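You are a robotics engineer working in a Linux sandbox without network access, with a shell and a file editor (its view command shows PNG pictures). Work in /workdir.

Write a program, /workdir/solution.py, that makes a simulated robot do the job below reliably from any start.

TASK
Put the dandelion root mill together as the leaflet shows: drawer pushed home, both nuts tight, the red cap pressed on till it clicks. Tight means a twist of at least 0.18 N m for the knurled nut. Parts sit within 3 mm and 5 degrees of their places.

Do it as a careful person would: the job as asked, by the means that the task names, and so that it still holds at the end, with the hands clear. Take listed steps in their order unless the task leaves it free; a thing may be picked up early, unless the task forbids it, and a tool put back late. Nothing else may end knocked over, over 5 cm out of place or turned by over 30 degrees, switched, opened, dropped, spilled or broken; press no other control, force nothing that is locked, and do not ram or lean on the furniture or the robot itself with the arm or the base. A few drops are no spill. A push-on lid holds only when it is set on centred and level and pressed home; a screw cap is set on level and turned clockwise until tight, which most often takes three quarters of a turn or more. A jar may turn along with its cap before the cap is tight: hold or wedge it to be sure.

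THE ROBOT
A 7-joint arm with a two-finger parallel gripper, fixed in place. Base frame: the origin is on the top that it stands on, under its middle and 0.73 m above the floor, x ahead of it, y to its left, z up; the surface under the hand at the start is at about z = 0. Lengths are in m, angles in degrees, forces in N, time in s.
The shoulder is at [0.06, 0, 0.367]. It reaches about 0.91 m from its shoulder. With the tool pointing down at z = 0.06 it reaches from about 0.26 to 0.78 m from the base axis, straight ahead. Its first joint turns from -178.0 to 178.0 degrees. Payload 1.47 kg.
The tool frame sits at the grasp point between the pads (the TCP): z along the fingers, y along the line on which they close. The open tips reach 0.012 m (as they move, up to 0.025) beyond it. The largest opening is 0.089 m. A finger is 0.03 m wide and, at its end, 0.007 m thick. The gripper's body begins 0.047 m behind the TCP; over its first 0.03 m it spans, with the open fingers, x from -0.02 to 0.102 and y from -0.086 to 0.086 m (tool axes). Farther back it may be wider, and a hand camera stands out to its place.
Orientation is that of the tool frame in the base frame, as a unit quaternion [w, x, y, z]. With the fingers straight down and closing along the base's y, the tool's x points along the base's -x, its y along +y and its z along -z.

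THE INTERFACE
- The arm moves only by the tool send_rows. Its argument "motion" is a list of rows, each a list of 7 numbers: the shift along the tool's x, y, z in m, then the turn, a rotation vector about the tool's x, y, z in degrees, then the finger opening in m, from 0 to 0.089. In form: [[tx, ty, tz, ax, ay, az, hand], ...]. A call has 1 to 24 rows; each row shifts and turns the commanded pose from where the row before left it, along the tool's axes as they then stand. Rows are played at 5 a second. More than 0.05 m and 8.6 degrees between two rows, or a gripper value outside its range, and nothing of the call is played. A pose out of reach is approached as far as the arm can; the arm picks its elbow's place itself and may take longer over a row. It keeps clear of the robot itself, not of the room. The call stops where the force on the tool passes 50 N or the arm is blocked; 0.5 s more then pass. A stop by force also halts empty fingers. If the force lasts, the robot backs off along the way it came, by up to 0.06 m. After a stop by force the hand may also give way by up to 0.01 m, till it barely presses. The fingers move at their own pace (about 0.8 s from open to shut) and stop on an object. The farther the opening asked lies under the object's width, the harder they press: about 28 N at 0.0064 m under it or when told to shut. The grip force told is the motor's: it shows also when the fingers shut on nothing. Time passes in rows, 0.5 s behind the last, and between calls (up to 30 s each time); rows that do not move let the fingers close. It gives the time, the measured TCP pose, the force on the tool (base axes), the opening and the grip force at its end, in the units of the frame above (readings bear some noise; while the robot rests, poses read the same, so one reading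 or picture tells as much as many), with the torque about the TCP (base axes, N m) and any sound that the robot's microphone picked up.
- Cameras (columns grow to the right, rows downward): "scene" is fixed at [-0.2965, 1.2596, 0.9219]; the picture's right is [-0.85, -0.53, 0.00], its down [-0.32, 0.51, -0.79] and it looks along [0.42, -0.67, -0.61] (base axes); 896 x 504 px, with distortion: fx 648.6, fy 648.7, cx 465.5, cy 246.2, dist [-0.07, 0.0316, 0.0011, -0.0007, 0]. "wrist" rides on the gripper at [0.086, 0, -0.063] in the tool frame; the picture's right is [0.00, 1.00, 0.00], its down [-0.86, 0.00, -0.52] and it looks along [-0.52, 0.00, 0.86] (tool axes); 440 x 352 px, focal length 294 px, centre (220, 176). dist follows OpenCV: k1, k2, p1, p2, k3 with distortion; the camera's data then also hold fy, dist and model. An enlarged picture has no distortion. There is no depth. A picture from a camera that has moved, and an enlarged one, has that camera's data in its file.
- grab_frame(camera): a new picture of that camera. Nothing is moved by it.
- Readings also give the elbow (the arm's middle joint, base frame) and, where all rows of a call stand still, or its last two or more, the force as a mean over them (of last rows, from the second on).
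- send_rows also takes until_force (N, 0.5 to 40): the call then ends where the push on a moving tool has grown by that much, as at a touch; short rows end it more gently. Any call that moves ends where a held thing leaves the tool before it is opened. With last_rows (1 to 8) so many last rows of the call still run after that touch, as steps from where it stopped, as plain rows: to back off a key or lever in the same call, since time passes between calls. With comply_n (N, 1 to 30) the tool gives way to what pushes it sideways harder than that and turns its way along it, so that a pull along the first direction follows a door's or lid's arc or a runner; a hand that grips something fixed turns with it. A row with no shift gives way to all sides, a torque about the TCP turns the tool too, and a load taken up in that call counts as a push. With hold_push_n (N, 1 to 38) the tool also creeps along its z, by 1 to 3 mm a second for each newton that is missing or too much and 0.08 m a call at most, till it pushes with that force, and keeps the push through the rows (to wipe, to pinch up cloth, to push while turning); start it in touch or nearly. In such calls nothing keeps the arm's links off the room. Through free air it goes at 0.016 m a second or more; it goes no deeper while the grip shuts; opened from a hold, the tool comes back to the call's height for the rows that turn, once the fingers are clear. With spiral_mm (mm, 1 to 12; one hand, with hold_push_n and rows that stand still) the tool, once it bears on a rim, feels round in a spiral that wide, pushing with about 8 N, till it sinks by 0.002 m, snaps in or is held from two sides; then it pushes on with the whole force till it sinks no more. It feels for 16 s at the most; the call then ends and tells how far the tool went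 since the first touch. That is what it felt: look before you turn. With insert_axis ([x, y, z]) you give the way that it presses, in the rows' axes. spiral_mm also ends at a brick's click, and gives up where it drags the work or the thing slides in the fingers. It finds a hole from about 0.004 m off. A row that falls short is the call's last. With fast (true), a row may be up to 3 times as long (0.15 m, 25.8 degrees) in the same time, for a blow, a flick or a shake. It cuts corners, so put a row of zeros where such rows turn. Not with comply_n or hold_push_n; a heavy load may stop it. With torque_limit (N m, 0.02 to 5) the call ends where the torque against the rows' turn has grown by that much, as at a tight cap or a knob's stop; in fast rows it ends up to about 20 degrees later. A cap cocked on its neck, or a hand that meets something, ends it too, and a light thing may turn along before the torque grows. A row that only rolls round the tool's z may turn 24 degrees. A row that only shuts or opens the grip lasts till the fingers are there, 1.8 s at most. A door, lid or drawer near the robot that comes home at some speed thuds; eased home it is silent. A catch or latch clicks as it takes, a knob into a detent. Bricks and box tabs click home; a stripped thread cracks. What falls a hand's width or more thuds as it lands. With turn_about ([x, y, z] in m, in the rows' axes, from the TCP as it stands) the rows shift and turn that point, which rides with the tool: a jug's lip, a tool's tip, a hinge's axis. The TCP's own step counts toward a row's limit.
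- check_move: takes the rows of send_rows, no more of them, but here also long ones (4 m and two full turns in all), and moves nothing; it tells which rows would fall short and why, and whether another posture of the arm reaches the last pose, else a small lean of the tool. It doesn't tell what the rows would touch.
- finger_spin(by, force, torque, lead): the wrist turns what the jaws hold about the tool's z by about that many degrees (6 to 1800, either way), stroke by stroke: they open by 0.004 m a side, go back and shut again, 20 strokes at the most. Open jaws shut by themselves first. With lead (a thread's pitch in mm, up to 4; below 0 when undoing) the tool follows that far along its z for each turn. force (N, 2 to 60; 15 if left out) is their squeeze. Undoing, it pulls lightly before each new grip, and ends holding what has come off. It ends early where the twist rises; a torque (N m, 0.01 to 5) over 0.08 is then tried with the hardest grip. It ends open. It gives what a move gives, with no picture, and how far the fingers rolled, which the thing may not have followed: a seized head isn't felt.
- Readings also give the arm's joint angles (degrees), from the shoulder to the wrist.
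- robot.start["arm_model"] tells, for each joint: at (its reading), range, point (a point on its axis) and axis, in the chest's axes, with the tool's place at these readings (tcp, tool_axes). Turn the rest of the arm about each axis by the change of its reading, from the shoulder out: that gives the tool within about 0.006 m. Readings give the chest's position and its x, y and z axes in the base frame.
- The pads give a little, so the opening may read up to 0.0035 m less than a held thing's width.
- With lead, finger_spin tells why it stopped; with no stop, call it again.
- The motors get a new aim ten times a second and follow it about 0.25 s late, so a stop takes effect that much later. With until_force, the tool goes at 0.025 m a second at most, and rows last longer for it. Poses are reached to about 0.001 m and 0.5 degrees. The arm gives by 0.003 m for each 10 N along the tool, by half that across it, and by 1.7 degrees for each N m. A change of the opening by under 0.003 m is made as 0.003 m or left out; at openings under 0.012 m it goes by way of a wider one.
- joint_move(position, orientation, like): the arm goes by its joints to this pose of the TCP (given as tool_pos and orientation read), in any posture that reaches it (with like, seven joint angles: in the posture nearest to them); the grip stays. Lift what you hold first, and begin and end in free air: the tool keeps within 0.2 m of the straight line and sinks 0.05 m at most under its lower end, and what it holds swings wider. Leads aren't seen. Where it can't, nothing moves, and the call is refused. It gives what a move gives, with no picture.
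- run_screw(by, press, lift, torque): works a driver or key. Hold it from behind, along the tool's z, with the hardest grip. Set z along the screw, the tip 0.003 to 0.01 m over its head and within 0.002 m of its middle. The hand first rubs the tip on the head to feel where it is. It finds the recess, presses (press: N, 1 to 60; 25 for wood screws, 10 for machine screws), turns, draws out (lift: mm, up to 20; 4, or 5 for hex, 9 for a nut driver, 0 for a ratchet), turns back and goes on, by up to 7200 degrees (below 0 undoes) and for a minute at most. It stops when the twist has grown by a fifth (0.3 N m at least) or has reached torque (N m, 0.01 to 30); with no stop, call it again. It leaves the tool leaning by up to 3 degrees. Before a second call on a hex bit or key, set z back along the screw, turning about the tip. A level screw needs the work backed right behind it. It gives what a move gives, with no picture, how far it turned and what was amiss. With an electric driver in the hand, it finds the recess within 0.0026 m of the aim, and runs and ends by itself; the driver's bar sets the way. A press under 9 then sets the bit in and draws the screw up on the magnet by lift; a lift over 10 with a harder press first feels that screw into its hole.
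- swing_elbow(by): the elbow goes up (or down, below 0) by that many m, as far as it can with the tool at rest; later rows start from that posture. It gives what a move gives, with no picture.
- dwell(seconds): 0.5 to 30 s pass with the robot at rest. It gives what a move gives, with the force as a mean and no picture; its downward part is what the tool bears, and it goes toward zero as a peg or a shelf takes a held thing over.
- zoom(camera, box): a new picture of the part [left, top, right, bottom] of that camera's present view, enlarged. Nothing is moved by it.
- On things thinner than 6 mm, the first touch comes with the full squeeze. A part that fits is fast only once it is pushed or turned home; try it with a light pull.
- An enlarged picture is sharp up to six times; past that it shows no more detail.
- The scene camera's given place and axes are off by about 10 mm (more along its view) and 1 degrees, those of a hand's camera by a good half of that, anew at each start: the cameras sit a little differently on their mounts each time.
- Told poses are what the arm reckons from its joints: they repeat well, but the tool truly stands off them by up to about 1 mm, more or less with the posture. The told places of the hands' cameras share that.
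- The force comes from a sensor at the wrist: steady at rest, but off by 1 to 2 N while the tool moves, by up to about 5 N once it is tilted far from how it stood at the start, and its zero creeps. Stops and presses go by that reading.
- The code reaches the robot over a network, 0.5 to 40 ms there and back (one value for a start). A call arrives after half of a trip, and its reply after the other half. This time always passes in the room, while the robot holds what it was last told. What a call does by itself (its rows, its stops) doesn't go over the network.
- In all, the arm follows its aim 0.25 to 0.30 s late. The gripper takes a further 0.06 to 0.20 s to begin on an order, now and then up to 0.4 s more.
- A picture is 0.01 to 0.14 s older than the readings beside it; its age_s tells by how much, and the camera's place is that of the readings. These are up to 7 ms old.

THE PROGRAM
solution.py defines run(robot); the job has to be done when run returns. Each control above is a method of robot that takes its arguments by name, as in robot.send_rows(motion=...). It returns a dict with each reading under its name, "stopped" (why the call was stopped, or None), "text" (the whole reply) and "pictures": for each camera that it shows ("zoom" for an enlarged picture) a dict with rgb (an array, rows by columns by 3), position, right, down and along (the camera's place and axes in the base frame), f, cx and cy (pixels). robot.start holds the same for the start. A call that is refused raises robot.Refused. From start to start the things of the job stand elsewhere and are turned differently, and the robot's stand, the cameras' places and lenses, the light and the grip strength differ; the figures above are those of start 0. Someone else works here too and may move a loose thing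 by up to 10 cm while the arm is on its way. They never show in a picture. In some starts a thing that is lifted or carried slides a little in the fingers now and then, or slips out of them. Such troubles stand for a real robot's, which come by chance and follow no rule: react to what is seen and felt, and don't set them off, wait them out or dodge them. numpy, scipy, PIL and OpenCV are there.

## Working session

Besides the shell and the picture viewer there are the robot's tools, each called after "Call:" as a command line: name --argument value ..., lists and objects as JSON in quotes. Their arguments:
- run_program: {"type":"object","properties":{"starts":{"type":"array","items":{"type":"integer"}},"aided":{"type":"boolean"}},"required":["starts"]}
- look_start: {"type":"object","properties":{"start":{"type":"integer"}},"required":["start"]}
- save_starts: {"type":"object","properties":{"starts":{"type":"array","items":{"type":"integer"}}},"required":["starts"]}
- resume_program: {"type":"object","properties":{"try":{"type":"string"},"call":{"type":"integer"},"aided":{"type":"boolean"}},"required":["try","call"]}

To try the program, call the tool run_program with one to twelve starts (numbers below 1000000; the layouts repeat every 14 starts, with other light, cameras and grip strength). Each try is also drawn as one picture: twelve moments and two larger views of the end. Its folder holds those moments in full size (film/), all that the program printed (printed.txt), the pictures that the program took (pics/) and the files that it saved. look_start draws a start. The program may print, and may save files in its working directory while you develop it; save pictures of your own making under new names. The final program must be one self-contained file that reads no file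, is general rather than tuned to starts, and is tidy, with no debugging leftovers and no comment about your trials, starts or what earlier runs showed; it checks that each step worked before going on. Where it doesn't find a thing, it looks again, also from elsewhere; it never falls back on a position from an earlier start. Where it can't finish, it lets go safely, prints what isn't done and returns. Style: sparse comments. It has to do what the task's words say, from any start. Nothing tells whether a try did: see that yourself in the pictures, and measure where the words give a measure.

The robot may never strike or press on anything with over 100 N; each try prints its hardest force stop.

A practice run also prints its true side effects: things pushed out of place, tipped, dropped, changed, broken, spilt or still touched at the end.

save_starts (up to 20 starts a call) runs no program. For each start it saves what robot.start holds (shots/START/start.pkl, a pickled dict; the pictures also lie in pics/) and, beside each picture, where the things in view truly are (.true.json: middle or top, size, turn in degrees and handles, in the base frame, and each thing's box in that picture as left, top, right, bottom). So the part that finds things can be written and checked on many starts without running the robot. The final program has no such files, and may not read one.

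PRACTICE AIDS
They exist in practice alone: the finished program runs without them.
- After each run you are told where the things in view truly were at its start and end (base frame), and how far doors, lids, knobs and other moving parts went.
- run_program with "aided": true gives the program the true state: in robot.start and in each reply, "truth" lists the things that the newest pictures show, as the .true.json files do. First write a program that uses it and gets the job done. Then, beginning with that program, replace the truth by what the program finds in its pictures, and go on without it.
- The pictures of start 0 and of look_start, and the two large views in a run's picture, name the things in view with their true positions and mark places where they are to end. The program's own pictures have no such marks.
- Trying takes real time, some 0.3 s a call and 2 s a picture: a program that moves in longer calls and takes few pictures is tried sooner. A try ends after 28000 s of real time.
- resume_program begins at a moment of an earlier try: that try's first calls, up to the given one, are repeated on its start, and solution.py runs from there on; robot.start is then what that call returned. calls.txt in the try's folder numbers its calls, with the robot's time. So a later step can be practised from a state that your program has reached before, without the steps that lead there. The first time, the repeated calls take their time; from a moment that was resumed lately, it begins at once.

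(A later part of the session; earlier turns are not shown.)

```bash
cd /workdir && cat src/c_vision.py src/d_arm.py
```

```text
# ---------------------------------------------------------------- pictures

class View:
    """A picture and its camera. `mount` is the camera's true pose relative to its told one."""

    def __init__(self, picture, mount=None, screens=()):
        rgb = np.asarray(picture["rgb"], np.float32)
        self.f, self.centre = picture["f"], np.array([picture["cx"], picture["cy"]])
        if picture.get("dist") is not None:
            lens = np.array([[self.f, 0, self.centre[0]], [0, picture["fy"], self.centre[1]], [0, 0, 1]])
            ideal = np.array([[self.f, 0, self.centre[0]], [0, self.f, self.centre[1]], [0, 0, 1]])
            rgb = cv2.undistort(rgb, lens, np.array(picture["dist"], float), None, ideal)
        self.picture, self.image = picture, cv2.GaussianBlur(rgb, (0, 0), 0.6) + 20
        self.size = np.array(rgb.shape[1::-1])
        axes = np.array([picture["right"], picture["down"], picture["along"]]).T
        self.told = frame(np.array(picture["position"]) * 1000, Rotation.from_matrix(axes).as_matrix())
        self.mount = np.eye(4) if mount is None else mount
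        self.screens = list(screens)

    @property
    def pose(self):
        return self.told @ self.mount

    @property
    def eye(self):
        return self.pose[:3, 3]

    def project(self, points, pose=None):
        local = apply(inverse(self.pose if pose is None else pose), points)
        return local[..., :2] / np.maximum(local[..., 2:], 1.0) * self.f + self.centre - 0.5

    def holds(self, pixels, margin=2):
        return ((pixels >= margin) & (pixels <= self.size - 1 - margin)).all(-1)

    def shows(self, points, others=()):
        seen = self.holds(self.project(points))
        for model, pose in [*self.screens, *others]:
            if seen.any():
                back = inverse(pose)
                seen[seen] = ~model.blocks(apply(back, points[seen]), apply(back, self.eye))
        return seen

    def sample(self, pixels):
        maps = np.ascontiguousarray(pixels, np.float32).reshape(len(pixels), -1, 2)
        values = cv2.remap(self.image, maps, None, cv2.INTER_LINEAR, borderMode=cv2.BORDER_REPLICATE)
        return values.reshape(*pixels.shape[:-1], 3)


class Trace:
    """The visible edges of one model in one view, and where the picture has edges near them."""

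    def __init__(self, view, model, pose, others=()):
        self.view = view
        points, tangents = model.edges(apply(inverse(pose), view.eye))
        seen = view.shows(apply(pose, points), others)
        self.points, self.tangents, self.share = points[seen], tangents[seen], seen.mean()

    def match(self, pose, reach):
        view, world = self.view, apply(pose, self.points)
        pixels = view.project(world)
        along = unit(view.project(apply(pose, self.points + 0.1 * self.tangents)) - pixels)
        self.normals = along[:, ::-1] * (1, -1)
        self.grain = np.linalg.norm(world - view.eye, axis=1).mean() / view.f
        self.reach = max(reach, 2 * self.grain)
        span = np.ceil(self.reach / self.grain) + 2
        steps = np.arange(-span, span + 0.1, 0.5)
        lines = pixels[:, None] + steps[None, :, None] * self.normals[:, None]
        strips = [view.sample(lines + k * along[:, None]) for k in (-1.5, 0, 1.5)]
        profile = np.mean(strips, 0)
        across = np.linalg.norm(profile[:, 2:] - profile[:, :-2], axis=2)
        lengthwise = np.linalg.norm(strips[2] - strips[0], axis=2)[:, 2:-2] / 3
        before, here, after = across[:, :-2], across[:, 1:-1], across[:, 2:]
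        contrast = here / profile[:, 2:-2].mean(2)
        peak = (here >= before) & (here > after) & (contrast > 0.015) & (here > 2 * lengthwise)
        peak &= view.holds(lines[:, 2:-2], 1)
        offsets = steps[2:-2] + 0.25 * (before - after) / np.minimum(before - 2 * here + after, -1e-6)
        merit = peak * contrast / (contrast + 0.08) * np.exp(-(offsets * self.grain / self.reach) ** 2)
        best = (np.arange(len(pixels)), merit.argmax(1))
        self.strength = peak[best] * contrast[best] / (contrast[best] + 0.05)
        self.targets = pixels + np.where(peak[best], offsets[best], 0)[:, None] * self.normals

    def errors(self, pose, camera=None):
        pixels = self.view.project(apply(pose, self.points), camera)
        return ((pixels - self.targets) * self.normals).sum(1) * self.grain

    def agrees(self, pose):
        return (self.strength > 0.3) & (np.abs(self.errors(pose)) < max(0.8 * self.grain, 0.35))


def solve(residuals, traces, x, spreads):
    """One robust Gauss-Newton round from x; `spreads` tells how far each unknown is likely to lie from zero."""
    weights = np.concatenate([t.strength * 20 / (len(t.points) + 40) / (0.05 + 0.2 * t.grain) ** 2 for t in traces])
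    widths = np.concatenate([np.full(len(t.points), 0.6 * t.reach) for t in traces])
    base, prior = residuals(x), 1 / np.square(spreads)
    jacobian = np.array([residuals(x + 0.01 * d) - base for d in np.eye(len(x))]).T / 0.01
    step = np.zeros(len(x))
    for _ in range(8):
        w = weights / (1 + ((base + jacobian @ step) / widths) ** 2) ** 2
        step = -np.linalg.solve(jacobian.T @ (jacobian * w[:, None]) + np.diag(prior), jacobian.T @ (w * base) + prior * x)
    return x + step


def agreement(traces, pose):
    return float(np.concatenate([t.agrees(pose) for t in traces]).mean())


SHARE = itemgetter(1)


def crosswise(step):
    return [(0, 0), (-step, 0), (step, 0), (0, -step), (0, step)]


def fit(model, pose, views, reach=4.0, spreads=FLAT, others=(), about=None):
    """Moves a model onto the pictures' edges; gives its pose and the share of its edges that were met.

    `spreads` holds its freedom to shift and to turn, in the frame `about` (its own by default).
    """
    about = pose if about is None else about
    local = inverse(about) @ pose

    def moved(d):
        return about @ frame(d[:3], d[3:]) @ local

    x, traces = np.zeros(6), []
    for k, r in enumerate([reach, reach] + [r for r in (12, 8, 5, 3, 2, 1.2, 0.8, 0.6) if r < reach]):
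        if k % 3 == 0:
            traces = [t for t in (Trace(v, model, moved(x), others) for v in views) if len(t.points) > 8]
        if not traces:
            return pose, 0.0
        for t in traces:
            t.match(moved(x), r)
        x = solve(lambda d: np.concatenate([t.errors(moved(d)) for t in traces]), traces, x, spreads)
    return moved(x), agreement(traces, moved(x))


def fit_mount(mill, sightings, mount):
    """Fits the mill and the hand camera's mounting together; `mount` is changed in place.

    sightings: views, each with the mill's pose as fitted to it alone.
    """
    x, spreads = np.zeros(12), (30, 30, 1, FIXED, FIXED, 20, 8, 8, 20, 1, 1, 1)
    for reach in (1.5, 1.5, 1.2, 0.8, 0.6):
        traces = [Trace(view, IRONWORK, pose) for view, pose in sightings]
        for t, (_, pose) in zip(traces, sightings):
            t.match(pose, reach)

        def residuals(d):
            return np.concatenate([t.errors(mill @ frame(d[:3], d[3:6]), t.view.told @ frame(d[6:9], d[9:])) for t in traces])

        for width in (50, 10, 3, reach):
            for t in traces:
                t.reach = width
            x = solve(residuals, traces, x, spreads)
        mount[:] = frame(x[6:9], x[9:])
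        sightings = [(view, mill @ frame(x[:3], x[3:6])) for view, _ in sightings]
    return sightings[0][1], agreement(traces, sightings[0][1])


# ---------------------------------------------------------------- searching

CELL = 1.5


def likeness(colour, rgb, bench):
    """How well colours suit a named one, from 0 to 1. They are judged against the bench's, whatever the light."""
    c = np.log(rgb / bench)
    light, red, yellow = c.mean(-1), c[..., 0] - c[..., 1], c[..., 1] - c[..., 2]
    margin = {
        "red": lambda: np.minimum((red - 0.12) / 0.04, (0.1 - yellow) / 0.04),
        "brown": lambda: np.minimum((-0.2 - light) / 0.08, (red - 0.01) / 0.02),
        "pine": lambda: np.minimum((red + yellow - 0.03) / 0.03, (light + 0.45) / 0.08),
        "iron": lambda: np.minimum((-0.06 - red - yellow) / 0.03, (0.2 - light) / 0.08),
        "pale": lambda: np.minimum((-0.03 - red - yellow) / 0.03, (light + 0.05) / 0.1),
        "steel": lambda: (-0.03 - red - yellow) / 0.03,
        "brass": lambda: np.maximum((yellow - 0.17) / 0.05, (light - 0.35) / 0.08),
    }[colour]()
    return 1 / (1 + np.exp(-np.clip(margin, -20, 20)))


class Plan:
    """A view laid flat at any height, over a square of the bench."""

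    def __init__(self, view, middle, half):
        self.view = view
        ticks = np.arange(-half, half + CELL, CELL)
        grid = np.stack(np.meshgrid(middle[0] + ticks, middle[1] + ticks), -1).astype(np.float32)
        inside = view.holds(view.project(np.dstack([grid, np.full(grid.shape[:2], 30.0)])), -10)
        rows, columns = np.flatnonzero(inside.any(1)), np.flatnonzero(inside.any(0))
        self.grid = grid[rows[0]:rows[-1] + 1, columns[0]:columns[-1] + 1] if inside.sum() > 100 else None

    def layer(self, z, skip):
        """The colours, and the edges' directions as doubled angles, at every skip-th cell."""
        pixels = self.view.project(np.dstack([self.grid, np.full(self.grid.shape[:2], float(z))]))
        rgb = self.view.sample(pixels)
        smooth = cv2.GaussianBlur(np.log(rgb), (0, 0), 0.6)
        gx, gy = (cv2.Sobel(smooth, cv2.CV_32F, *d, scale=1 / 8) for d in ((1, 0), (0, 1)))
        field = np.dstack([(gy * gy - gx * gx).sum(2), -2 * (gx * gy).sum(2)])
        field *= (self.view.holds(pixels) / ((gx * gx + gy * gy).sum(2) + 0.06 ** 2))[..., None]
        field = cv2.GaussianBlur(field.astype(np.float32), (0, 0), 0.3 + 0.4 * skip)
        return rgb[::skip, ::skip], field[::skip, ::skip].copy()


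def correlate(image, points, values, skip):
    cells = np.round(points[:, :2] / (CELL * skip)).astype(int)
    half = np.abs(cells).max()
    kernel = np.zeros((2 * half + 1,) * 2, np.float32)
    np.add.at(kernel, (cells[:, 1] + half, cells[:, 0] + half), values)
    return cv2.filter2D(np.asarray(image, np.float32), -1, kernel, borderType=cv2.BORDER_CONSTANT)


def search(kind, plan, bench=None, count=3, yaws=None, floor=0.0):
    """The poses where a kind's outline and colour match a plan best."""
    if plan.grid is None:
        return []
    skip = 2 if kind.model.radius > 45 else 1
    grid, middle = plan.grid[::skip, ::skip], kind.model.middle * (1, 1, 0)
    if yaws is None:
        yaws = np.arange(0, kind.period, 5 * (3 - skip)) if kind.period else [0]
    total = sum(len(points) for _, points, _ in kind.outline)
    fields = [plan.layer(floor + z, skip)[1] for z, _, _ in kind.outline]
    if kind.paint:
        spots = np.array(kind.paint[1], float) - middle
        painted = likeness(kind.paint[0], plan.layer(floor + round(spots[:, 2].mean()), skip)[0], bench)
    best, best_yaw = np.zeros(grid.shape[:2]), np.zeros(grid.shape[:2])
    for yaw in yaws:
        score = 0
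        for field, (_, points, tangents) in zip(fields, kind.outline):
            turned = apply(at(yaw=yaw), points - middle)
            doubled = 2 * (np.arctan2(tangents[:, 1], tangents[:, 0]) + np.radians(yaw))
            score += correlate(field[..., 0], turned, np.cos(doubled) / total, skip)
            score += correlate(field[..., 1], turned, np.sin(doubled) / total, skip)
        if kind.paint:
            score *= correlate(painted, apply(at(yaw=yaw), spots), 1 / len(spots), skip)
        best_yaw[score > best] = yaw
        best = np.maximum(best, score)
    poses = []
    while len(poses) < count and best.max() > 0.06:
        cell = np.unravel_index(best.argmax(), best.shape)
        poses.append(at(*grid[cell], floor, best_yaw[cell]) @ frame(-middle))
        best[np.linalg.norm(grid - grid[cell], axis=2) < 0.6 * kind.model.radius + 6] = 0
    return poses


def rate(kind, pose, view, bench, others):
    """Fits a guess in one view; gives its merit and pose. The merit is None where the view shows too little of it."""
    if Trace(view, kind.model, pose, others).share < 0.6:
        return None, pose
    pose, share = fit(kind.model, pose, [view], 3, kind.freedom, others)
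    spots = apply(pose, kind.paint[1])
    spots = spots[view.shows(spots, others)]
    painted = likeness(kind.paint[0], view.sample(view.project(spots)), bench).mean() if len(spots) else 0.5
    return float(share * (0.4 + 0.6 * painted)), pose


def sightings_of(kind, plans, bench, others):
    """The places where a kind may stand, best first, each with its mean merit in the views that show it."""
    found, middle = [], np.mean(kind.paint[1], 0)
    turns = [frame(middle, (0, 0, yaw)) @ frame(-middle) for yaw in kind.mistakes]
    for plan in plans:
        for guess in [g @ turn for g in search(kind, plan, bench) for turn in turns]:
            if any(apart(guess, pose) < 6 and merit > 0.55 for merit, pose in found):
                continue
            if any(overlap(kind.model, guess, *other) for other in others):
                continue
            merit, guess = rate(kind, guess, plan.view, bench, others)
            if merit and merit > 0.3:
                rated = [rate(kind, guess, p.view, bench, others)[0] for p in plans if p is not plan]
                found.append((float(np.mean([merit] + [m for m in rated if m is not None])), guess))
    return sorted(found, key=lambda f: -f[0])


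LOOSE = (30, 30, 10, 1.5, 1.5, 20)


def find_mill(view, middle, half, yaws=None):
    """The best fit of the mill in one view, with its share of met edges. The camera's told height may be far off."""
    plan = Plan(view, middle, half)
    guesses = [pose for floor in (-20, 0, 20) for pose in search(MILL, plan, None, 1 if yaws else 2, yaws, floor)]
    fits = [fit(MILL.model, pose @ at(yaw=yaw), [view], 6, LOOSE) for pose in guesses for yaw in (0, 90, 180, 270)]
    return max(fits, key=SHARE, default=(None, 0.0))


def find_leaflet(view, near):
    """The leaning white board: where the inside of its border is brightest against the outside."""
    slant = unit([0, 145, 265])
    border = [((x, h), (0, k)) for x in np.linspace(-180, 180, 7) for h, k in ((0, -1), (302, 1))]
    border += [((k * 210, h), (k, 0)) for h in np.linspace(30, 270, 6) for k in (-1, 1)]
    bands = np.array([[(x + 14 * s * dx) * np.array([1, 0, 0]) + (h + 14 * s * dh) * slant for (x, h), (dx, dh) in border]
                      for s in (-1, 1)])
    pale = np.log(cv2.dilate(view.image.min(2), np.ones((3, 3))))
    ticks = np.arange(-450, 451, 12)
    places = np.array([near + (x, y, 0) for x in ticks for y in ticks if np.hypot(x, y) < 450])
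    best = (0.0, None)
    for yaw in range(0, 360, 4):
        pixels = view.project(places[:, None, None] + apply(at(yaw=yaw), bands))
        columns, rows = np.clip(pixels, 0, view.size - 1).astype(int).transpose(3, 0, 1, 2)
        steps = np.minimum(pale[rows, columns][:, 0] - pale[rows, columns][:, 1], 0.35) * view.holds(pixels).all(1)
        k = steps.mean(1).argmax()
        best = max(best, (steps[k].mean(), at(*places[k], yaw)), key=lambda b: b[0])
    return fit(LEAFLET, best[1], [view], 15, (30, 30, FIXED, FIXED, FIXED, 10))[0] if best[0] > 0.15 else None

# ---------------------------------------------------------------- the arm

OPEN = 89.0


class Kinematics:
    """The arm's chain, solved with the elbow up."""

    def __init__(self, start):
        model = start["arm_model"]
        chest = frame(np.array(start["chest position"]) * 1000)
        self.zero = np.array(model["at"])
        self.points = apply(chest, np.array(model["point"]) * 1000)
        self.axes = unit(model["axis"])
        self.tool = chest @ frame(np.array(model["tcp"]) * 1000, Rotation.from_matrix(np.array(model["tool_axes"]).T).as_matrix())
        self.hub = self.points[0] * (1, 1, 0)

    def forward(self, joints):
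        pose, points, axes = np.eye(4), [], []
        turns = Rotation.from_rotvec(self.axes * (joints - self.zero)[:, None], degrees=True).as_matrix()
        for point, axis, turn in zip(self.points, self.axes, turns):
            points.append(apply(pose, point))
            axes.append(pose[:3, :3] @ axis)
            pose = pose @ frame(point - turn @ point, turn)
        return pose @ self.tool, np.array(points), np.array(axes)

    def bearing(self, point):
        return azimuth(point - self.hub)

    def roll(self, pose):
        """About what the last joint reads at this pose."""
        return wrap(self.bearing(pose[:3, 3]) - azimuth(np.cross(UP, pose[:3, 1])))

    def solve(self, pose):
        """Joint angles for a pose, or None where they would lie near a limit."""
        joints = np.array([self.bearing(pose[:3, 3]), 20.0, 0, 105, 0, 55, self.roll(pose)])
        free = [0, 1, 3, 4, 5, 6]
        for _ in range(25):
            tool, points, axes = self.forward(joints)
            error = np.r_[pose[:3, 3] - tool[:3, 3], np.radians(rotvec(pose @ inverse(tool))) * 300]
            if np.abs(error).max() < 0.5:
                usable = 36 < joints[3] < 175 and -80 < joints[5] < 150 and abs(joints[6]) < 150
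                return joints if usable and joints[1] < 110 and abs(joints[4]) < 80 else None
            jacobian = np.c_[np.cross(axes, tool[:3, 3] - points), axes * 300][free].T
            step = np.degrees(np.linalg.solve(jacobian.T @ jacobian + 30 * np.eye(6), jacobian.T @ error))
            joints[free] += step * min(1.0, 25 / np.abs(step).max())
        return None


class Arm:
    """Turns poses in the base frame into the robot's rows and keeps its last readings."""

    def __init__(self, robot):
        self.robot = robot
        self.chain = Kinematics(robot.start)
        self.opening, self.clicks = OPEN, 0
        self.read(robot.start)
        self.aim = self.pose

    def read(self, reply):
        w, x, y, z = reply["orientation"]
        self.pose = frame(np.array(reply["tool_pos"]) * 1000, Rotation.from_quat([x, y, z, w]).as_matrix())
        self.force, self.torque = np.array(reply["ft_force"]), np.array(reply["ft_torque"])
        self.gap, self.grip = reply["finger_gap"] * 1000, reply["finger_force"]
        self.joints = np.array(reply["joint angles"])
        self.stopped, self.text = reply["stopped"], reply["text"]
        self.clicks += any(line.startswith("heard") and ("click" in line or "snap" in line) for line in self.text.splitlines())

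    def follow(self, poses, step=40.0, turn=8.0, **options):
        """Goes through the poses in straight lines; tells whether it got to the end without a stop."""
        rows, last = [], self.aim
        for pose in poses:
            way, swing = pose[:3, 3] - last[:3, 3], rotvec(inverse(last) @ pose)
            count = int(np.ceil(max(np.linalg.norm(way) / step, np.linalg.norm(swing) / turn, 1e-6)))
            for k in range(count):
                axes = last[:3, :3] @ rotation(swing * k / count)
                rows.append([*(way @ axes / count / 1000), *(swing / count)])
            last = pose
        for k in range(0, len(rows), 24):
            self.send(rows[k:k + 24], **options)
            if self.stopped:
                return False
        arrived = apart(self.pose, last) < 5 and np.linalg.norm(rotvec(inverse(last) @ self.pose)) < 3
        self.aim = self.pose if not arrived and "out of reach" in self.text else last
        return arrived

    def send(self, rows, **options):
        motion = [[float(v) for v in (*row, self.opening / 1000)] for row in rows]
        self.read(self.robot.send_rows(motion=motion, **options))
        if self.stopped or "hold_push_n" in options:
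            self.aim = self.pose

    def move(self, pose, **options):
        return self.follow([pose], **options)

    def dwell(self):
        self.read(self.robot.dwell(seconds=0.5))

    def rest(self):
        """Lets the arm settle in free air; later moves count from where it then stands."""
        self.dwell()
        self.aim = self.pose

    def lift_elbow(self):
        if abs(self.joints[2]) > 20 and self.joints[1] > 10:
            self.read(self.robot.swing_elbow(by=0.3))

    def fingers(self, opening):
        self.opening = float(np.clip(opening, 0, OPEN))
        self.send([[0] * 6])

    def feel_round(self):
        """Pushes straight down in a small spiral till what it holds sinks in."""
        self.send([[0] * 6], hold_push_n=9, spiral_mm=4, insert_axis=[float(v) for v in -UP @ self.aim[:3, :3]])

    def spin(self, by, torque):
        """Screws down what stands between the fingers; tells whether the twist rose to the torque."""
        self.read(self.robot.finger_spin(by=float(by), force=15, torque=torque, lead=float(np.sign(by))))
        self.aim, self.opening, tight = self.pose, self.gap, "rose to the torque" in self.text
        # A stroke may end with the wrist at its stop.
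        if abs(self.joints[6]) > 130:
            self.move(self.aim @ at(yaw=-70 * np.sign(self.joints[6])), turn=12)
            self.rest()
        return tight

    def swing(self, pose):
        """Goes to a pose in free air by the joints, into the elbow-up posture."""
        x, y, z, w = Rotation.from_matrix(pose[:3, :3]).as_quat()
        self.read(self.robot.joint_move(position=[float(v) for v in pose[:3, 3] / 1000],
                                        orientation=[float(v) for v in (w, x, y, z)],
                                        like=[float(v) for v in self.chain.solve(pose)]))
        self.aim = self.pose

    def drawn_in(self, pose, least=380):
        """A pose high up and within easy reach, at the same bearing, with the fingers down."""
        out, roll = pose[:3, 3] - self.chain.hub, np.clip(self.chain.roll(pose), -120, 120)
        place = self.chain.hub + heading(azimuth(out)) * np.clip(np.hypot(*out[:2]), least, 470) + UP * 340
        return tool_down(place, azimuth(out) - roll)

    def arc(self, start, end):
        """Poses from start to end round the arm's foot, such that the last joint stays in its range."""
        ends = []
        for pose in (start, end):
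            out = pose[:3, 3] - self.chain.hub
            bearing, roll = self.chain.bearing(pose[:3, 3]), self.chain.roll(pose)
            lean = rotvec(inverse(tool_down(pose[:3, 3], bearing - roll)) @ pose)
            ends.append(np.r_[np.hypot(out[0], out[1]), out[2], bearing, roll, lean])
        turned = abs((ends[1] - ends[0])[2] - (ends[1] - ends[0])[3])
        count = int(max(apart(start, end) / 36, turned / 7, np.linalg.norm((ends[1] - ends[0])[4:]) / 7)) + 1
        return [tool_down(self.chain.hub + heading(v[2]) * v[0] + UP * v[1], v[2] - v[3]) @ frame(turn=v[4:])
                for v in np.linspace(*ends, count + 1)[1:]]
```

```bash
cd /workdir && cat src/e_bench.py src/f_hands.py
```

```text
# ---------------------------------------------------------------- seeing and moving about the bench

class Trouble(Exception):
    """A step went wrong in a way that another try may mend. `weight` is the number of tries that it uses up."""

    def __init__(self, what, weight=1):
        super().__init__(what)
        self.weight = weight


class Thing:
    """One thing on the bench. One that stands in a holder, its `base`, is found by that and goes where it goes."""

    def __init__(self, kind):
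        self.kind, self.place, self.base, self.rider = kind, None, self, None
        self.fitted, self.misses, self.near = False, 0, None

    @property
    def model(self):
        return EMPTY_HOLDER if self.kind is HOLDER and self.rider is None else self.kind.model

    @property
    def pose(self):
        if self.base is self:
            return self.place
        return None if self.base.pose is None else raised(self.base.pose, 12)

    @pose.setter
    def pose(self, pose):
        self.place = pose

    @property
    def middle(self):
        return apply(self.pose, self.model.middle)

    @property
    def kinds(self):
        """The ways it may stand or lie: any, once it has been lost."""
        part = self.kind.part
        return [self.kind] if self.near is None else [kind for kind in (part, *part.falls) if kind.paint]

    def lose(self, near):
        self.pose, self.near, self.fitted = None, near * (1, 1, 0), False

    def leave_base(self):
        if self.base is not self:
            self.place, self.base.rider = self.pose, None
            self.base = self


class Bench:
    """What is known of the bench, and how the hand looks at it and gets about it."""

    def __init__(self, robot):
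        self.robot, self.arm = robot, Arm(robot)
        self.mount = np.eye(4)
        self.sensor = View(robot.start["pictures"]["wrist"], self.mount)
        self.lens = inverse(self.arm.pose) @ self.sensor.told
        self.fixtures = [(STAND, np.eye(4))]
        self.mill = Thing(MILL)
        self.things, self.loose = [self.mill], []
        self.held, self.hold, self.width = None, None, 0.0
        self.colour = None

    def bodies(self, but=()):
        """The models and poses of all things whose place is known."""
        return [(t.model, t.pose) for t in self.things if t.pose is not None and t not in but]

    def surroundings(self, but=()):
        """What may hide something from the camera: the other things, with the held one where it hangs."""
        hanging = [] if self.held is None or self.held in but else [(self.held.model, self.arm.pose @ self.hold)]
        return self.fixtures + self.bodies([*but, self.held]) + hanging

    def picture(self, model=None, pose=None, margin=0.0):
        """A picture from the hand's camera, enlarged about what shows of a model where one is given."""
        screens = [(finger_screen(round(self.arm.gap)), self.arm.pose)]
        self.sensor.told, self.sensor.screens = self.arm.pose @ self.lens, screens
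        points = [] if model is None else apply(pose, model.cloud)[self.sensor.shows(apply(pose, model.cloud))]
        if len(points) < 5:
            return View(self.robot.grab_frame(camera="wrist")["pictures"]["wrist"], self.mount, screens)
        pixels, size = self.sensor.project(points), self.sensor.size
        span = np.ptp(pixels, axis=0) + 2 * margin * self.sensor.f / np.linalg.norm(points.mean(0) - self.sensor.eye)
        half = size / 2 * np.clip((span / size).max(), 1 / 6, 0.99)
        centre = np.clip((pixels.min(0) + pixels.max(0)) / 2, half, size - half)
        window = [float(v) for v in (*(centre - half), *(centre + half))]
        return View(self.robot.zoom(camera="wrist", box=window)["pictures"]["zoom"], self.mount, screens)

    def mosaic(self):
        """The hand camera's whole view at twice the size, joined from four enlarged pictures."""
        w, h = (float(v) for v in self.sensor.size / 2)
        tiles = [[self.robot.zoom(camera="wrist", box=[x, y, x + w, y + h])["pictures"]["zoom"] for x in (0, w)] for y in (0, h)]
        whole = dict(tiles[0][0], rgb=np.vstack([np.hstack([tile["rgb"] for tile in row]) for row in tiles]))
        return View(whole, self.mount, [(finger_screen(round(self.arm.gap)), self.arm.pose)])

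    def room(self, tool, gap, but=(), hold=None):
        """The least distance from the hand, and from what it holds, to anything above the bench."""
        moving = [(hand(round(gap)), tool)]
        if hold is not None:
            moving.append((hold[0].model, tool @ hold[1]))
            but = [*but, hold[0]]
        return min(clearance(*m, *o) for m in moving for o in self.fixtures + self.bodies(but))

    def route(self, stops):
        """A path through the stops, lifted over everything in between, and whether it is free and within reach."""
        arm, gap = self.arm, round(max(self.arm.gap, self.arm.opening))
        hold = None if self.held is None else (self.held, self.hold)
        lowest = hand(gap).cloud if hold is None else np.vstack([hand(gap).cloud, apply(self.hold, self.held.model.cloud)])
        tall = [t.pose[:2, 3] for t in self.things if t.kind is SPINDLE and t.pose is not None and not t.fitted and t is not self.held]
        path, lifts = stops[:1] + [pose for ends in zip(stops, stops[1:]) for pose in arm.arc(*ends)], []
        rooms = [min(15.0, self.room(raised(pose, 400), gap, hold=hold)) for pose in path]
        for pose, room in zip(path, rooms):
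            floor = 150 if hold is None or any(np.linalg.norm(pose[:2, 3] - p) < 190 for p in tall) else 60
            lift = max(0.0, floor - apply(pose, lowest)[:, 2].min())
            while lift < 330 and self.room(raised(pose, lift), gap, hold=hold) < room - 1:
                lift += 15
            lifts.append(lift)
        heights = [pose[2, 3] + lift for pose, lift in zip(path, lifts)]
        path = [raised(pose, max(heights[max(0, k - 1):k + 2]) - pose[2, 3]) for k, pose in enumerate(path)]
        free = max(lifts) < 330 and min(rooms) > min(rooms[0], rooms[-1]) - 1
        return path + stops[-1:], free and all(arm.chain.solve(pose) is not None for pose in path[1:])

    def go(self, goal):
        arm = self.arm
        inner = [arm.drawn_in(arm.aim), arm.drawn_in(goal)]
        for by_way_of in ([], inner[1:], inner[:1], inner):
            path, free = self.route([arm.aim, *by_way_of, goal])
            if free:
                break
        if not arm.follow(path):
            why = arm.stopped or "out of reach"
            raise Trouble(f"the arm didn't get where it was sent ({why})", 5 if "force" in why else 1)

    def straighten(self, limit=25):
        """Untwists the arm where its elbow has wandered. It starts with the upper arm upright, where the hand swings least."""
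        arm = self.arm
        if abs(arm.joints[2]) > limit:
            high = arm.drawn_in(arm.aim, 470)
            try:
                self.go(high)
            except Trouble:
                if arm.stopped or arm.pose[2, 3] < 280:
                    raise
            arm.lift_elbow()
            with suppress(self.robot.Refused):
                arm.swing(shifted(high, 55 * heading(arm.chain.bearing(high[:3, 3]))))

    def travel(self, goal):
        """Goes up, across and down to a pose, and comes to rest there."""
        self.straighten(60)
        self.go(goal)
        self.arm.lift_elbow()
        if abs(self.arm.joints[2]) > 50 and goal[2, 3] < 150:
            self.straighten()
            self.go(goal)
        self.arm.rest()

    def viewpoints(self, point, distances, pitches, sides=range(0, 360, 15)):
        """Free, reachable tool poses with the point in the middle of the picture; the handiest come first."""
        bearing, roll = self.arm.chain.bearing(point), self.arm.chain.roll(self.arm.aim)
        sides = sorted(sides, key=lambda side: abs(wrap(bearing - side) - roll))
        for distance in distances:
            for pitch in pitches:
                for side in sides:
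                    tool = tool_down((0, 0, 0), side, pitch)
                    tool = shifted(tool, point - apply(tool @ self.lens, (0, 0, distance)))
                    if self.arm.chain.solve(tool) is not None and self.room(tool, self.arm.opening) > 25:
                        yield tool

    def look_at(self, point, distances, pitches, sides=range(0, 360, 15)):
        """Takes the camera to face a point; tells whether there was a way to."""
        tool = next(self.viewpoints(np.asarray(point, float), distances, pitches, sides), None)
        if tool is not None:
            self.travel(tool)
        return tool is not None

    def sight_mill(self):
        """The mill and the leaflet as the fixed camera shows them; the arm moves aside if it hides them."""
        for bearing in (None, 0, 70, -70):
            if bearing is not None:
                self.arm.swing(tool_down(self.arm.chain.hub + heading(bearing) * 300 + UP * 420, bearing))
            scene = View(self.robot.grab_frame(camera="scene")["pictures"]["scene"])
            mill, share = find_mill(scene, (350, 0), 650)
            leaflet = find_leaflet(scene, mill[:3, 3]) if share > 0.55 else None
            if leaflet is not None:
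                return upright(mill), upright(leaflet)
        raise Trouble("the mill's base and its leaflet weren't found")

    def locate_mill(self):
        """Measures the mill from several sides, and so learns how the hand's camera sits on its mount."""
        self.mill.pose, leaflet = self.sight_mill()
        offset = inverse(self.mill.pose) @ leaflet
        self.place_leaflet(leaflet)
        self.straighten()
        top, yaws = apply(self.mill.pose, (0, 0, 70)), [yaw_of(self.mill.pose) + k for k in (-3, 0, 3)]
        bearing, way = self.arm.chain.bearing(top), np.sign(self.arm.joints[6])
        looks = [(115, 270, -25), (60, 230, 15), (0, 300, -20), (-50, 230, 15), (-110, 260, -10),
                 (-80, 300, 0), (-20, 260, 0), (30, 300, -10), (90, 260, 0)]
        sightings = []
        for roll, distance, pitch in looks:
            if len(sightings) < 5 and self.look_at(top, (distance, 330, 400), (pitch, 0),
                                                   [bearing - way * roll + k for k in (0, -15, 15)]):
                view = self.picture()
                pose, share = find_mill(view, top, 150, yaws)
                if share > 0.6 and abs(wrap(yaw_of(pose) - yaws[1])) < 8:
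                    sightings.append((view, pose))
        if len(sightings) < 3:
            raise Trouble("the mill's base couldn't be measured")
        self.mill.pose, _ = fit_mount(upright(sightings[0][1]), sightings, self.mount)
        self.place_leaflet(upright(self.mill.pose @ offset))

    def place_leaflet(self, pose):
        """The wall runs along the mill's back, no nearer than the leaflet's rear foot. Others work on the left."""
        self.leaflet = pose
        rear = apply(inverse(self.mill.pose) @ pose, BEHIND_LEAFLET.cloud)[:, 1].max()
        self.fixtures[1:4] = [(BEHIND_LEAFLET, pose), (WALL, self.mill.pose @ at(y=rear)), (OTHERS_WORK, self.mill.pose)]

    def plans(self, spots, distances):
        """Pictures of the bench from above these places."""
        plans = []
        for spot in spots:
            if self.look_at(spot, distances, (-25, -15, 0, 15)):
                self.arm.fingers(0)
                view = self.mosaic()
                plans.append(Plan(view, view.eye, 420))
        if self.colour is None and plans:
            self.colour = np.median([np.median(p.view.image[:450], (0, 1)) for p in plans], 0)
        return plans

    def identify(self, thing, plans, others):
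        """The best match for a thing in these plans: its merit, pose and kind."""
        found = [(*best, kind) for kind in thing.kinds for best in sightings_of(kind, plans, self.colour, others)[:1]]
        return max(found, key=itemgetter(0), default=(0.0, None, thing.kind))

    def spot(self, things, plans, least):
        """Gives each of these things the best place that the pictures show for it; returns those not found."""
        for thing in things:
            thing.pose = None
        for thing in things:
            merit, pose, kind = self.identify(thing, plans, self.fixtures + self.bodies())
            if merit > least:
                thing.pose, thing.kind = pose, kind
        return [thing for thing in things if thing.pose is None]

    def find(self, things, near=None):
        """Looks for things, first round a place where one is given, then over the bench and beyond."""
        rounds = [] if near is None else [([near], (330, 380)), ([near + heading(a) * 130 for a in (0, 120, 240)], (330, 380))]
        for spots in ([(-230, -150), (-230, 90), (30, 40), (30, -190), (290, -120)],
                      [(330, -260), (120, -330), (-130, -300), (-380, -60), (-360, 140), (-80, 170), (260, 20), (440, -80)]):
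            rounds.append((apply(self.mill.pose, [(*spot, 0) for spot in spots]), (430, 380, 480)))
        plans = []
        for spots, distances in rounds:
            plans += self.plans(spots, distances)
            things = self.spot(things, plans, 0.52)
            if not things:
                return
        self.spot(things, plans, 0.38)


# ---------------------------------------------------------------- taking things up and setting them down

HOVER, WIDE = 80.0, 60.0


class Handling(Bench):
    """Takes things up, keeps track of how they sit in the fingers, and puts them aside."""

    def grasp_pose(self, pose, grip, side, pitch):
        """The tool's pose on a thing; when it is pitched, the fingers' low corner takes the tips' place."""
        side += yaw_of(pose)
        tips = apply(pose, grip.point) + heading(side) * (grip.offset - pitch / 4) + UP * 15 * abs(np.sin(np.radians(pitch)))
        return tool_down(tips, side, pitch) @ at(z=-tip_depth(grip.width))

    def clear_way(self, thing, tool, opening):
        """The hand's room on its way in to a pose, where the arm can follow that way."""
        way = [tool @ at(z=-back) for back in (0, HOVER / 2, HOVER)]
        if any(self.arm.chain.solve(pose) is None for pose in way[::2]):
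            return -1.0
        return min(self.room(pose, gap, [thing, thing.base]) for pose, gap in zip(way, (opening, opening, max(opening, WIDE))))

    def best_grasp(self, thing, grips, pitches=None, suits=lambda hold, grip: True):
        """The handiest free way to grip a thing, as grip, side and pitch."""
        def effort(option):
            roll = self.arm.chain.roll(self.grasp_pose(thing.pose, *option))
            return 4 * abs(option[2]) + 0.2 * abs(wrap(roll - 50 * thing.misses)) + max(0, abs(roll) - 90) + 10 * grips.index(option[0])

        best = (1.5, None)
        for option in sorted(((g, side, pitch) for g in grips for side in g.sides for pitch in pitches or g.pitches), key=effort):
            tool, grip = self.grasp_pose(thing.pose, *option), option[0]
            if self.room(tool, grip.opening, [thing, thing.base]) < best[0] or not grip.fits(thing.model, inverse(tool) @ thing.pose):
                continue
            room = self.clear_way(thing, tool, grip.opening)
            if room > best[0] and suits(inverse(tool) @ thing.pose, grip):
                best = (room, option)
            if best[0] > 12:
                break
        return best[1]

    def inspect(self, thing):
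        """Measures a thing from close by; tells whether it is about where it was thought to be."""
        view = self.picture(thing.model, thing.pose, 16)
        others = self.surroundings([thing, thing.rider])
        merit, pose, kind = self.identify(thing, [Plan(view, thing.middle, thing.model.radius + 40)], others)
        if merit < 0.45:
            pose, kind = thing.pose, thing.kind
        pose, share = max((fit(kind.model, pose @ at(*off), [view], 1.5, kind.freedom, others) for off in crosswise(4)), key=SHARE)
        if merit < 0.45 and share < 0.65:
            return False
        if kind is thing.kind:
            middle = kind.model.middle * (kind.period == 180)
            turned = wrap(yaw_of(pose) - yaw_of(thing.pose), kind.period) if kind.period else 0.0
            pose = at(*apply(pose, middle), yaw_of(thing.pose) + turned) @ frame(-middle)
        thing.pose, thing.kind = pose, kind
        return True

    def locate(self, thing):
        if thing.pose is None:
            self.find([thing.base], thing.base.near)
        if thing.pose is None:
            raise Trouble(f"the {thing.kind.name} wasn't found", 4)

    def take(self, thing, option):
        """Grips a thing and lifts it, unless a close look shows it otherwise than thought; tells whether it did."""
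        kind, before = thing.kind, thing.pose
        self.travel(self.grasp_pose(before, *option) @ at(z=-HOVER))
        self.arm.fingers(max(option[0].opening, WIDE))
        if before[2, 3] < 30 and not self.inspect(thing.base):
            thing.misses += 1
            thing.base.lose(thing.middle)
            return False
        if thing.kind is not kind or apart(before, thing.pose) > 8 or abs(wrap(yaw_of(thing.pose) - yaw_of(before))) > 8:
            return False
        self.close_on(thing, self.grasp_pose(thing.pose, *option), option[0])
        self.lift()
        return True

    def close_on(self, thing, tool, grip):
        arm = self.arm
        arm.fingers(grip.opening)
        above = thing.kind.height - grip.point[2] + 8
        reached = arm.move(tool @ at(z=-max(above, 30)), step=15) and arm.move(tool, step=2.5, until_force=5)
        if reached or apart(arm.pose, tool) < 2.5:
            arm.fingers(grip.width - 8)
            if -5 < arm.gap - grip.width < 3:
                self.held, self.hold, self.width = thing, inverse(arm.pose) @ thing.pose, grip.width
                self.hold[1, 3] = (inverse(tool) @ thing.pose)[1, 3]
                return thing.leave_base()
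            arm.fingers(grip.opening)
        arm.move(arm.aim @ at(z=-HOVER), step=15)
        thing.misses += 1
        raise Trouble(f"the {thing.kind.name} wasn't gripped")

    def holding(self):
        return self.held is not None and self.arm.gap > max(self.width - 6, 1.5)

    def lift(self):
        """Raises the held thing a little, and draws it out sideways if it lies under the robot's stand."""
        arm, thing = self.arm, self.held
        start = raised(arm.aim, 25 if thing.kind is SPINDLE else 8)
        out = unit((thing.middle - np.clip(thing.middle, (-100, -100, 0), (100, 180, 0))) * (1, 1, 0))
        for way in range(0, 100, 10):
            end = shifted(start, out * way)
            if all(clearance(thing.model, raised(end, up) @ self.hold, STAND, np.eye(4)) > 8 for up in (20, 45, 70)):
                break
        if not arm.follow([start, end], step=6):
            raise Trouble(f"the {thing.kind.name} didn't come up ({arm.stopped})")

    def check_hold(self):
        """Measures how the held thing sits in the fingers, where it may have slid or turned; tells whether it was made out."""
        thing, tool = self.held, self.arm.pose
        if not self.holding():
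            raise Trouble(f"the {thing.kind.name} slipped out of the fingers")
        pose, others = tool @ self.hold, self.surroundings([thing])
        view = self.picture(thing.model, pose, 12)
        pinch = tool @ at(z=tip_depth(self.width) - 6)

        def fitted(guess, slide, turn, reach, spreads):
            moved = pinch @ frame(slide, (0, turn, 0)) @ inverse(pinch)
            return fit(thing.model, moved @ guess, [view], reach, spreads, others, pinch)

        best, share = max((fitted(pose, (x, y, 0), 0, 2, (2, 2, 0.3, 0.3, 0.7, 1))
                           for x, y in crosswise(1.8) + [(-4, 0), (4, 0)]), key=SHARE)
        if share < 0.85:
            slides = [(0, 0, z) for z in range(0, 37 if thing.kind is SPINDLE else 13, 4)] + [(-5, 0, 3), (5, 0, 3)]
            slid = [fitted(best, slide, turn, 3, (4, 1, 4, 0.5, 8, 0.5)) for slide in slides for turn in (0, -8, 8)]
            loose, loose_share = max(slid, key=SHARE)
            if loose_share > share + 0.1:
                best, share = loose, loose_share
        if share > 0.5:
            self.hold = inverse(tool) @ best
        return share > 0.5

    def let_go(self, back=HOVER):
        """Opens the fingers a little and draws them off the thing."""
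        arm, thing = self.arm, self.held
        thing.pose = arm.pose @ self.hold
        self.held = None
        arm.fingers(self.width + 9)
        arm.move(arm.aim @ at(z=-back), step=12)
        arm.rest()

    def free_spots(self, thing, reach=600):
        """Poses on the bench in front of the mill, away from other things, with the nearest to the thing first."""
        chain, middle, kind = self.arm.chain, thing.model.middle * (1, 1, 0), thing.kind
        places = apply(self.mill.pose, [(x, y, 0) for x in range(-270, 331, 30) for y in range(-280, 61, 30)])
        places = [p for p in places if 290 < np.linalg.norm(p - chain.hub) < reach]
        keep_off = self.fixtures + self.bodies([thing]) + [(DRAWER_WAY, self.mill.pose)] * (not self.drawer.fitted)
        next_sides = [grip.sides[0] for grip in (*kind.rightings, *kind.grips)] if kind is not kind.part and kind.period else []
        yaws = [yaw for yaw in range(0, 360, 15) if all(abs(wrap(yaw + side)) < 100 for side in next_sides)]
        for margin in (45, 25):
            for place in sorted(places, key=lambda p: np.linalg.norm(p - thing.middle)):
                poses = [at(*place[:2], 0, chain.bearing(place) + yaw) @ frame(-middle) for yaw in yaws]
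                pose = min(poses, key=lambda p: abs(chain.roll(p @ inverse(self.hold))))
                if min(clearance(thing.model, pose, *other) for other in keep_off) > margin:
                    yield pose

    def set_down(self, tool, back=HOVER):
        """Lowers the held thing from just above a pose till it touches, and lets go unless that came too soon."""
        arm = self.arm
        if arm.move(raised(tool, 6), step=4, until_force=4):
            arm.move(raised(tool, -4), step=1, until_force=3)
        if arm.pose[2, 3] - tool[2, 3] > 12:
            self.fixtures.append((UNKNOWN, at(*apply(arm.pose @ self.hold, self.held.model.middle)[:2])))
            raise Trouble(f"something lies where the {self.held.kind.name} was to go")
        self.let_go(back)

    def put_aside(self):
        """Sets the held thing down on a free spot within easy reach, or else where it was taken from."""
        thing = self.held
        spots = (pose for pose in self.free_spots(thing) if self.clear_way(thing, pose @ inverse(self.hold), self.width + SLACK) > 12)
        pose = next(spots, thing.pose)
        self.travel(raised(pose, 30) @ inverse(self.hold))
        self.check_hold()
        self.set_down(pose @ inverse(self.hold))
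        thing.pose = upright(thing.pose)

    def stand_up(self, grip):
        """Turns the held, fallen thing past its tipping point and lets it settle on a free spot."""
        thing, chain = self.held, self.arm.chain
        turned = tool_down((0, 0, 0), 0) @ frame(turn=grip.turn)
        body, tips = apply(turned @ self.hold, thing.model.cloud), apply(turned, hand(round(self.width + 9)).cloud)
        turned = shifted(turned, -body.mean(0) * (1, 1, 0) - UP * min(body[:, 2].min(), tips[:, 2].min() - 1.5))
        for pose in self.free_spots(thing, 680):
            place = apply(pose, thing.model.middle) * (1, 1, 0)
            spot = at(*place, chain.bearing(place))
            above, tool = spot @ tool_down((-60, 0, 110), 0), spot @ turned
            way = [above, tool] + [raised(tool @ at(z=-25), up) for up in (0, 50, 100)]
            if all(chain.solve(p) is not None and self.room(p, self.width + 9, [thing]) > 20 for p in way):
                self.travel(above)
                self.travel(raised(tool, 25))
                self.set_down(tool, 25)
                thing.lose(place)
                return self.travel(raised(above, 80))
        raise Trouble(f"there is no room to stand the {thing.kind.name} up")

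    def shift(self, thing, hemmed_in=False):
        """Moves a thing to a free spot, with a leaning hand if need be; where that has no room, its neighbour goes first."""
        for _ in range(5):
            self.locate(thing)
            grips = (thing.kind.spare_grips + thing.kind.grips) * (thing.base is thing)
            option = self.best_grasp(thing, grips, LEANS) or self.best_grasp(thing, [c for g in grips for c in g.cramped()], LEANS)
            if option is not None and self.take(thing, option):
                return self.put_aside()
            if option is None:
                movable = [t for t in self.loose if t is not thing and t.pose is not None and t.kind.grips and not t.fitted]
                gaps = [clearance(thing.model, thing.pose, t.model, t.pose) for t in movable]
                if hemmed_in or min(gaps, default=FAR) > 50:
                    thing.base.lose(thing.middle)
                    break
                return self.shift(movable[int(np.argmin(gaps))], True)
        raise Trouble(f"the {thing.kind.name} can't be reached")
```

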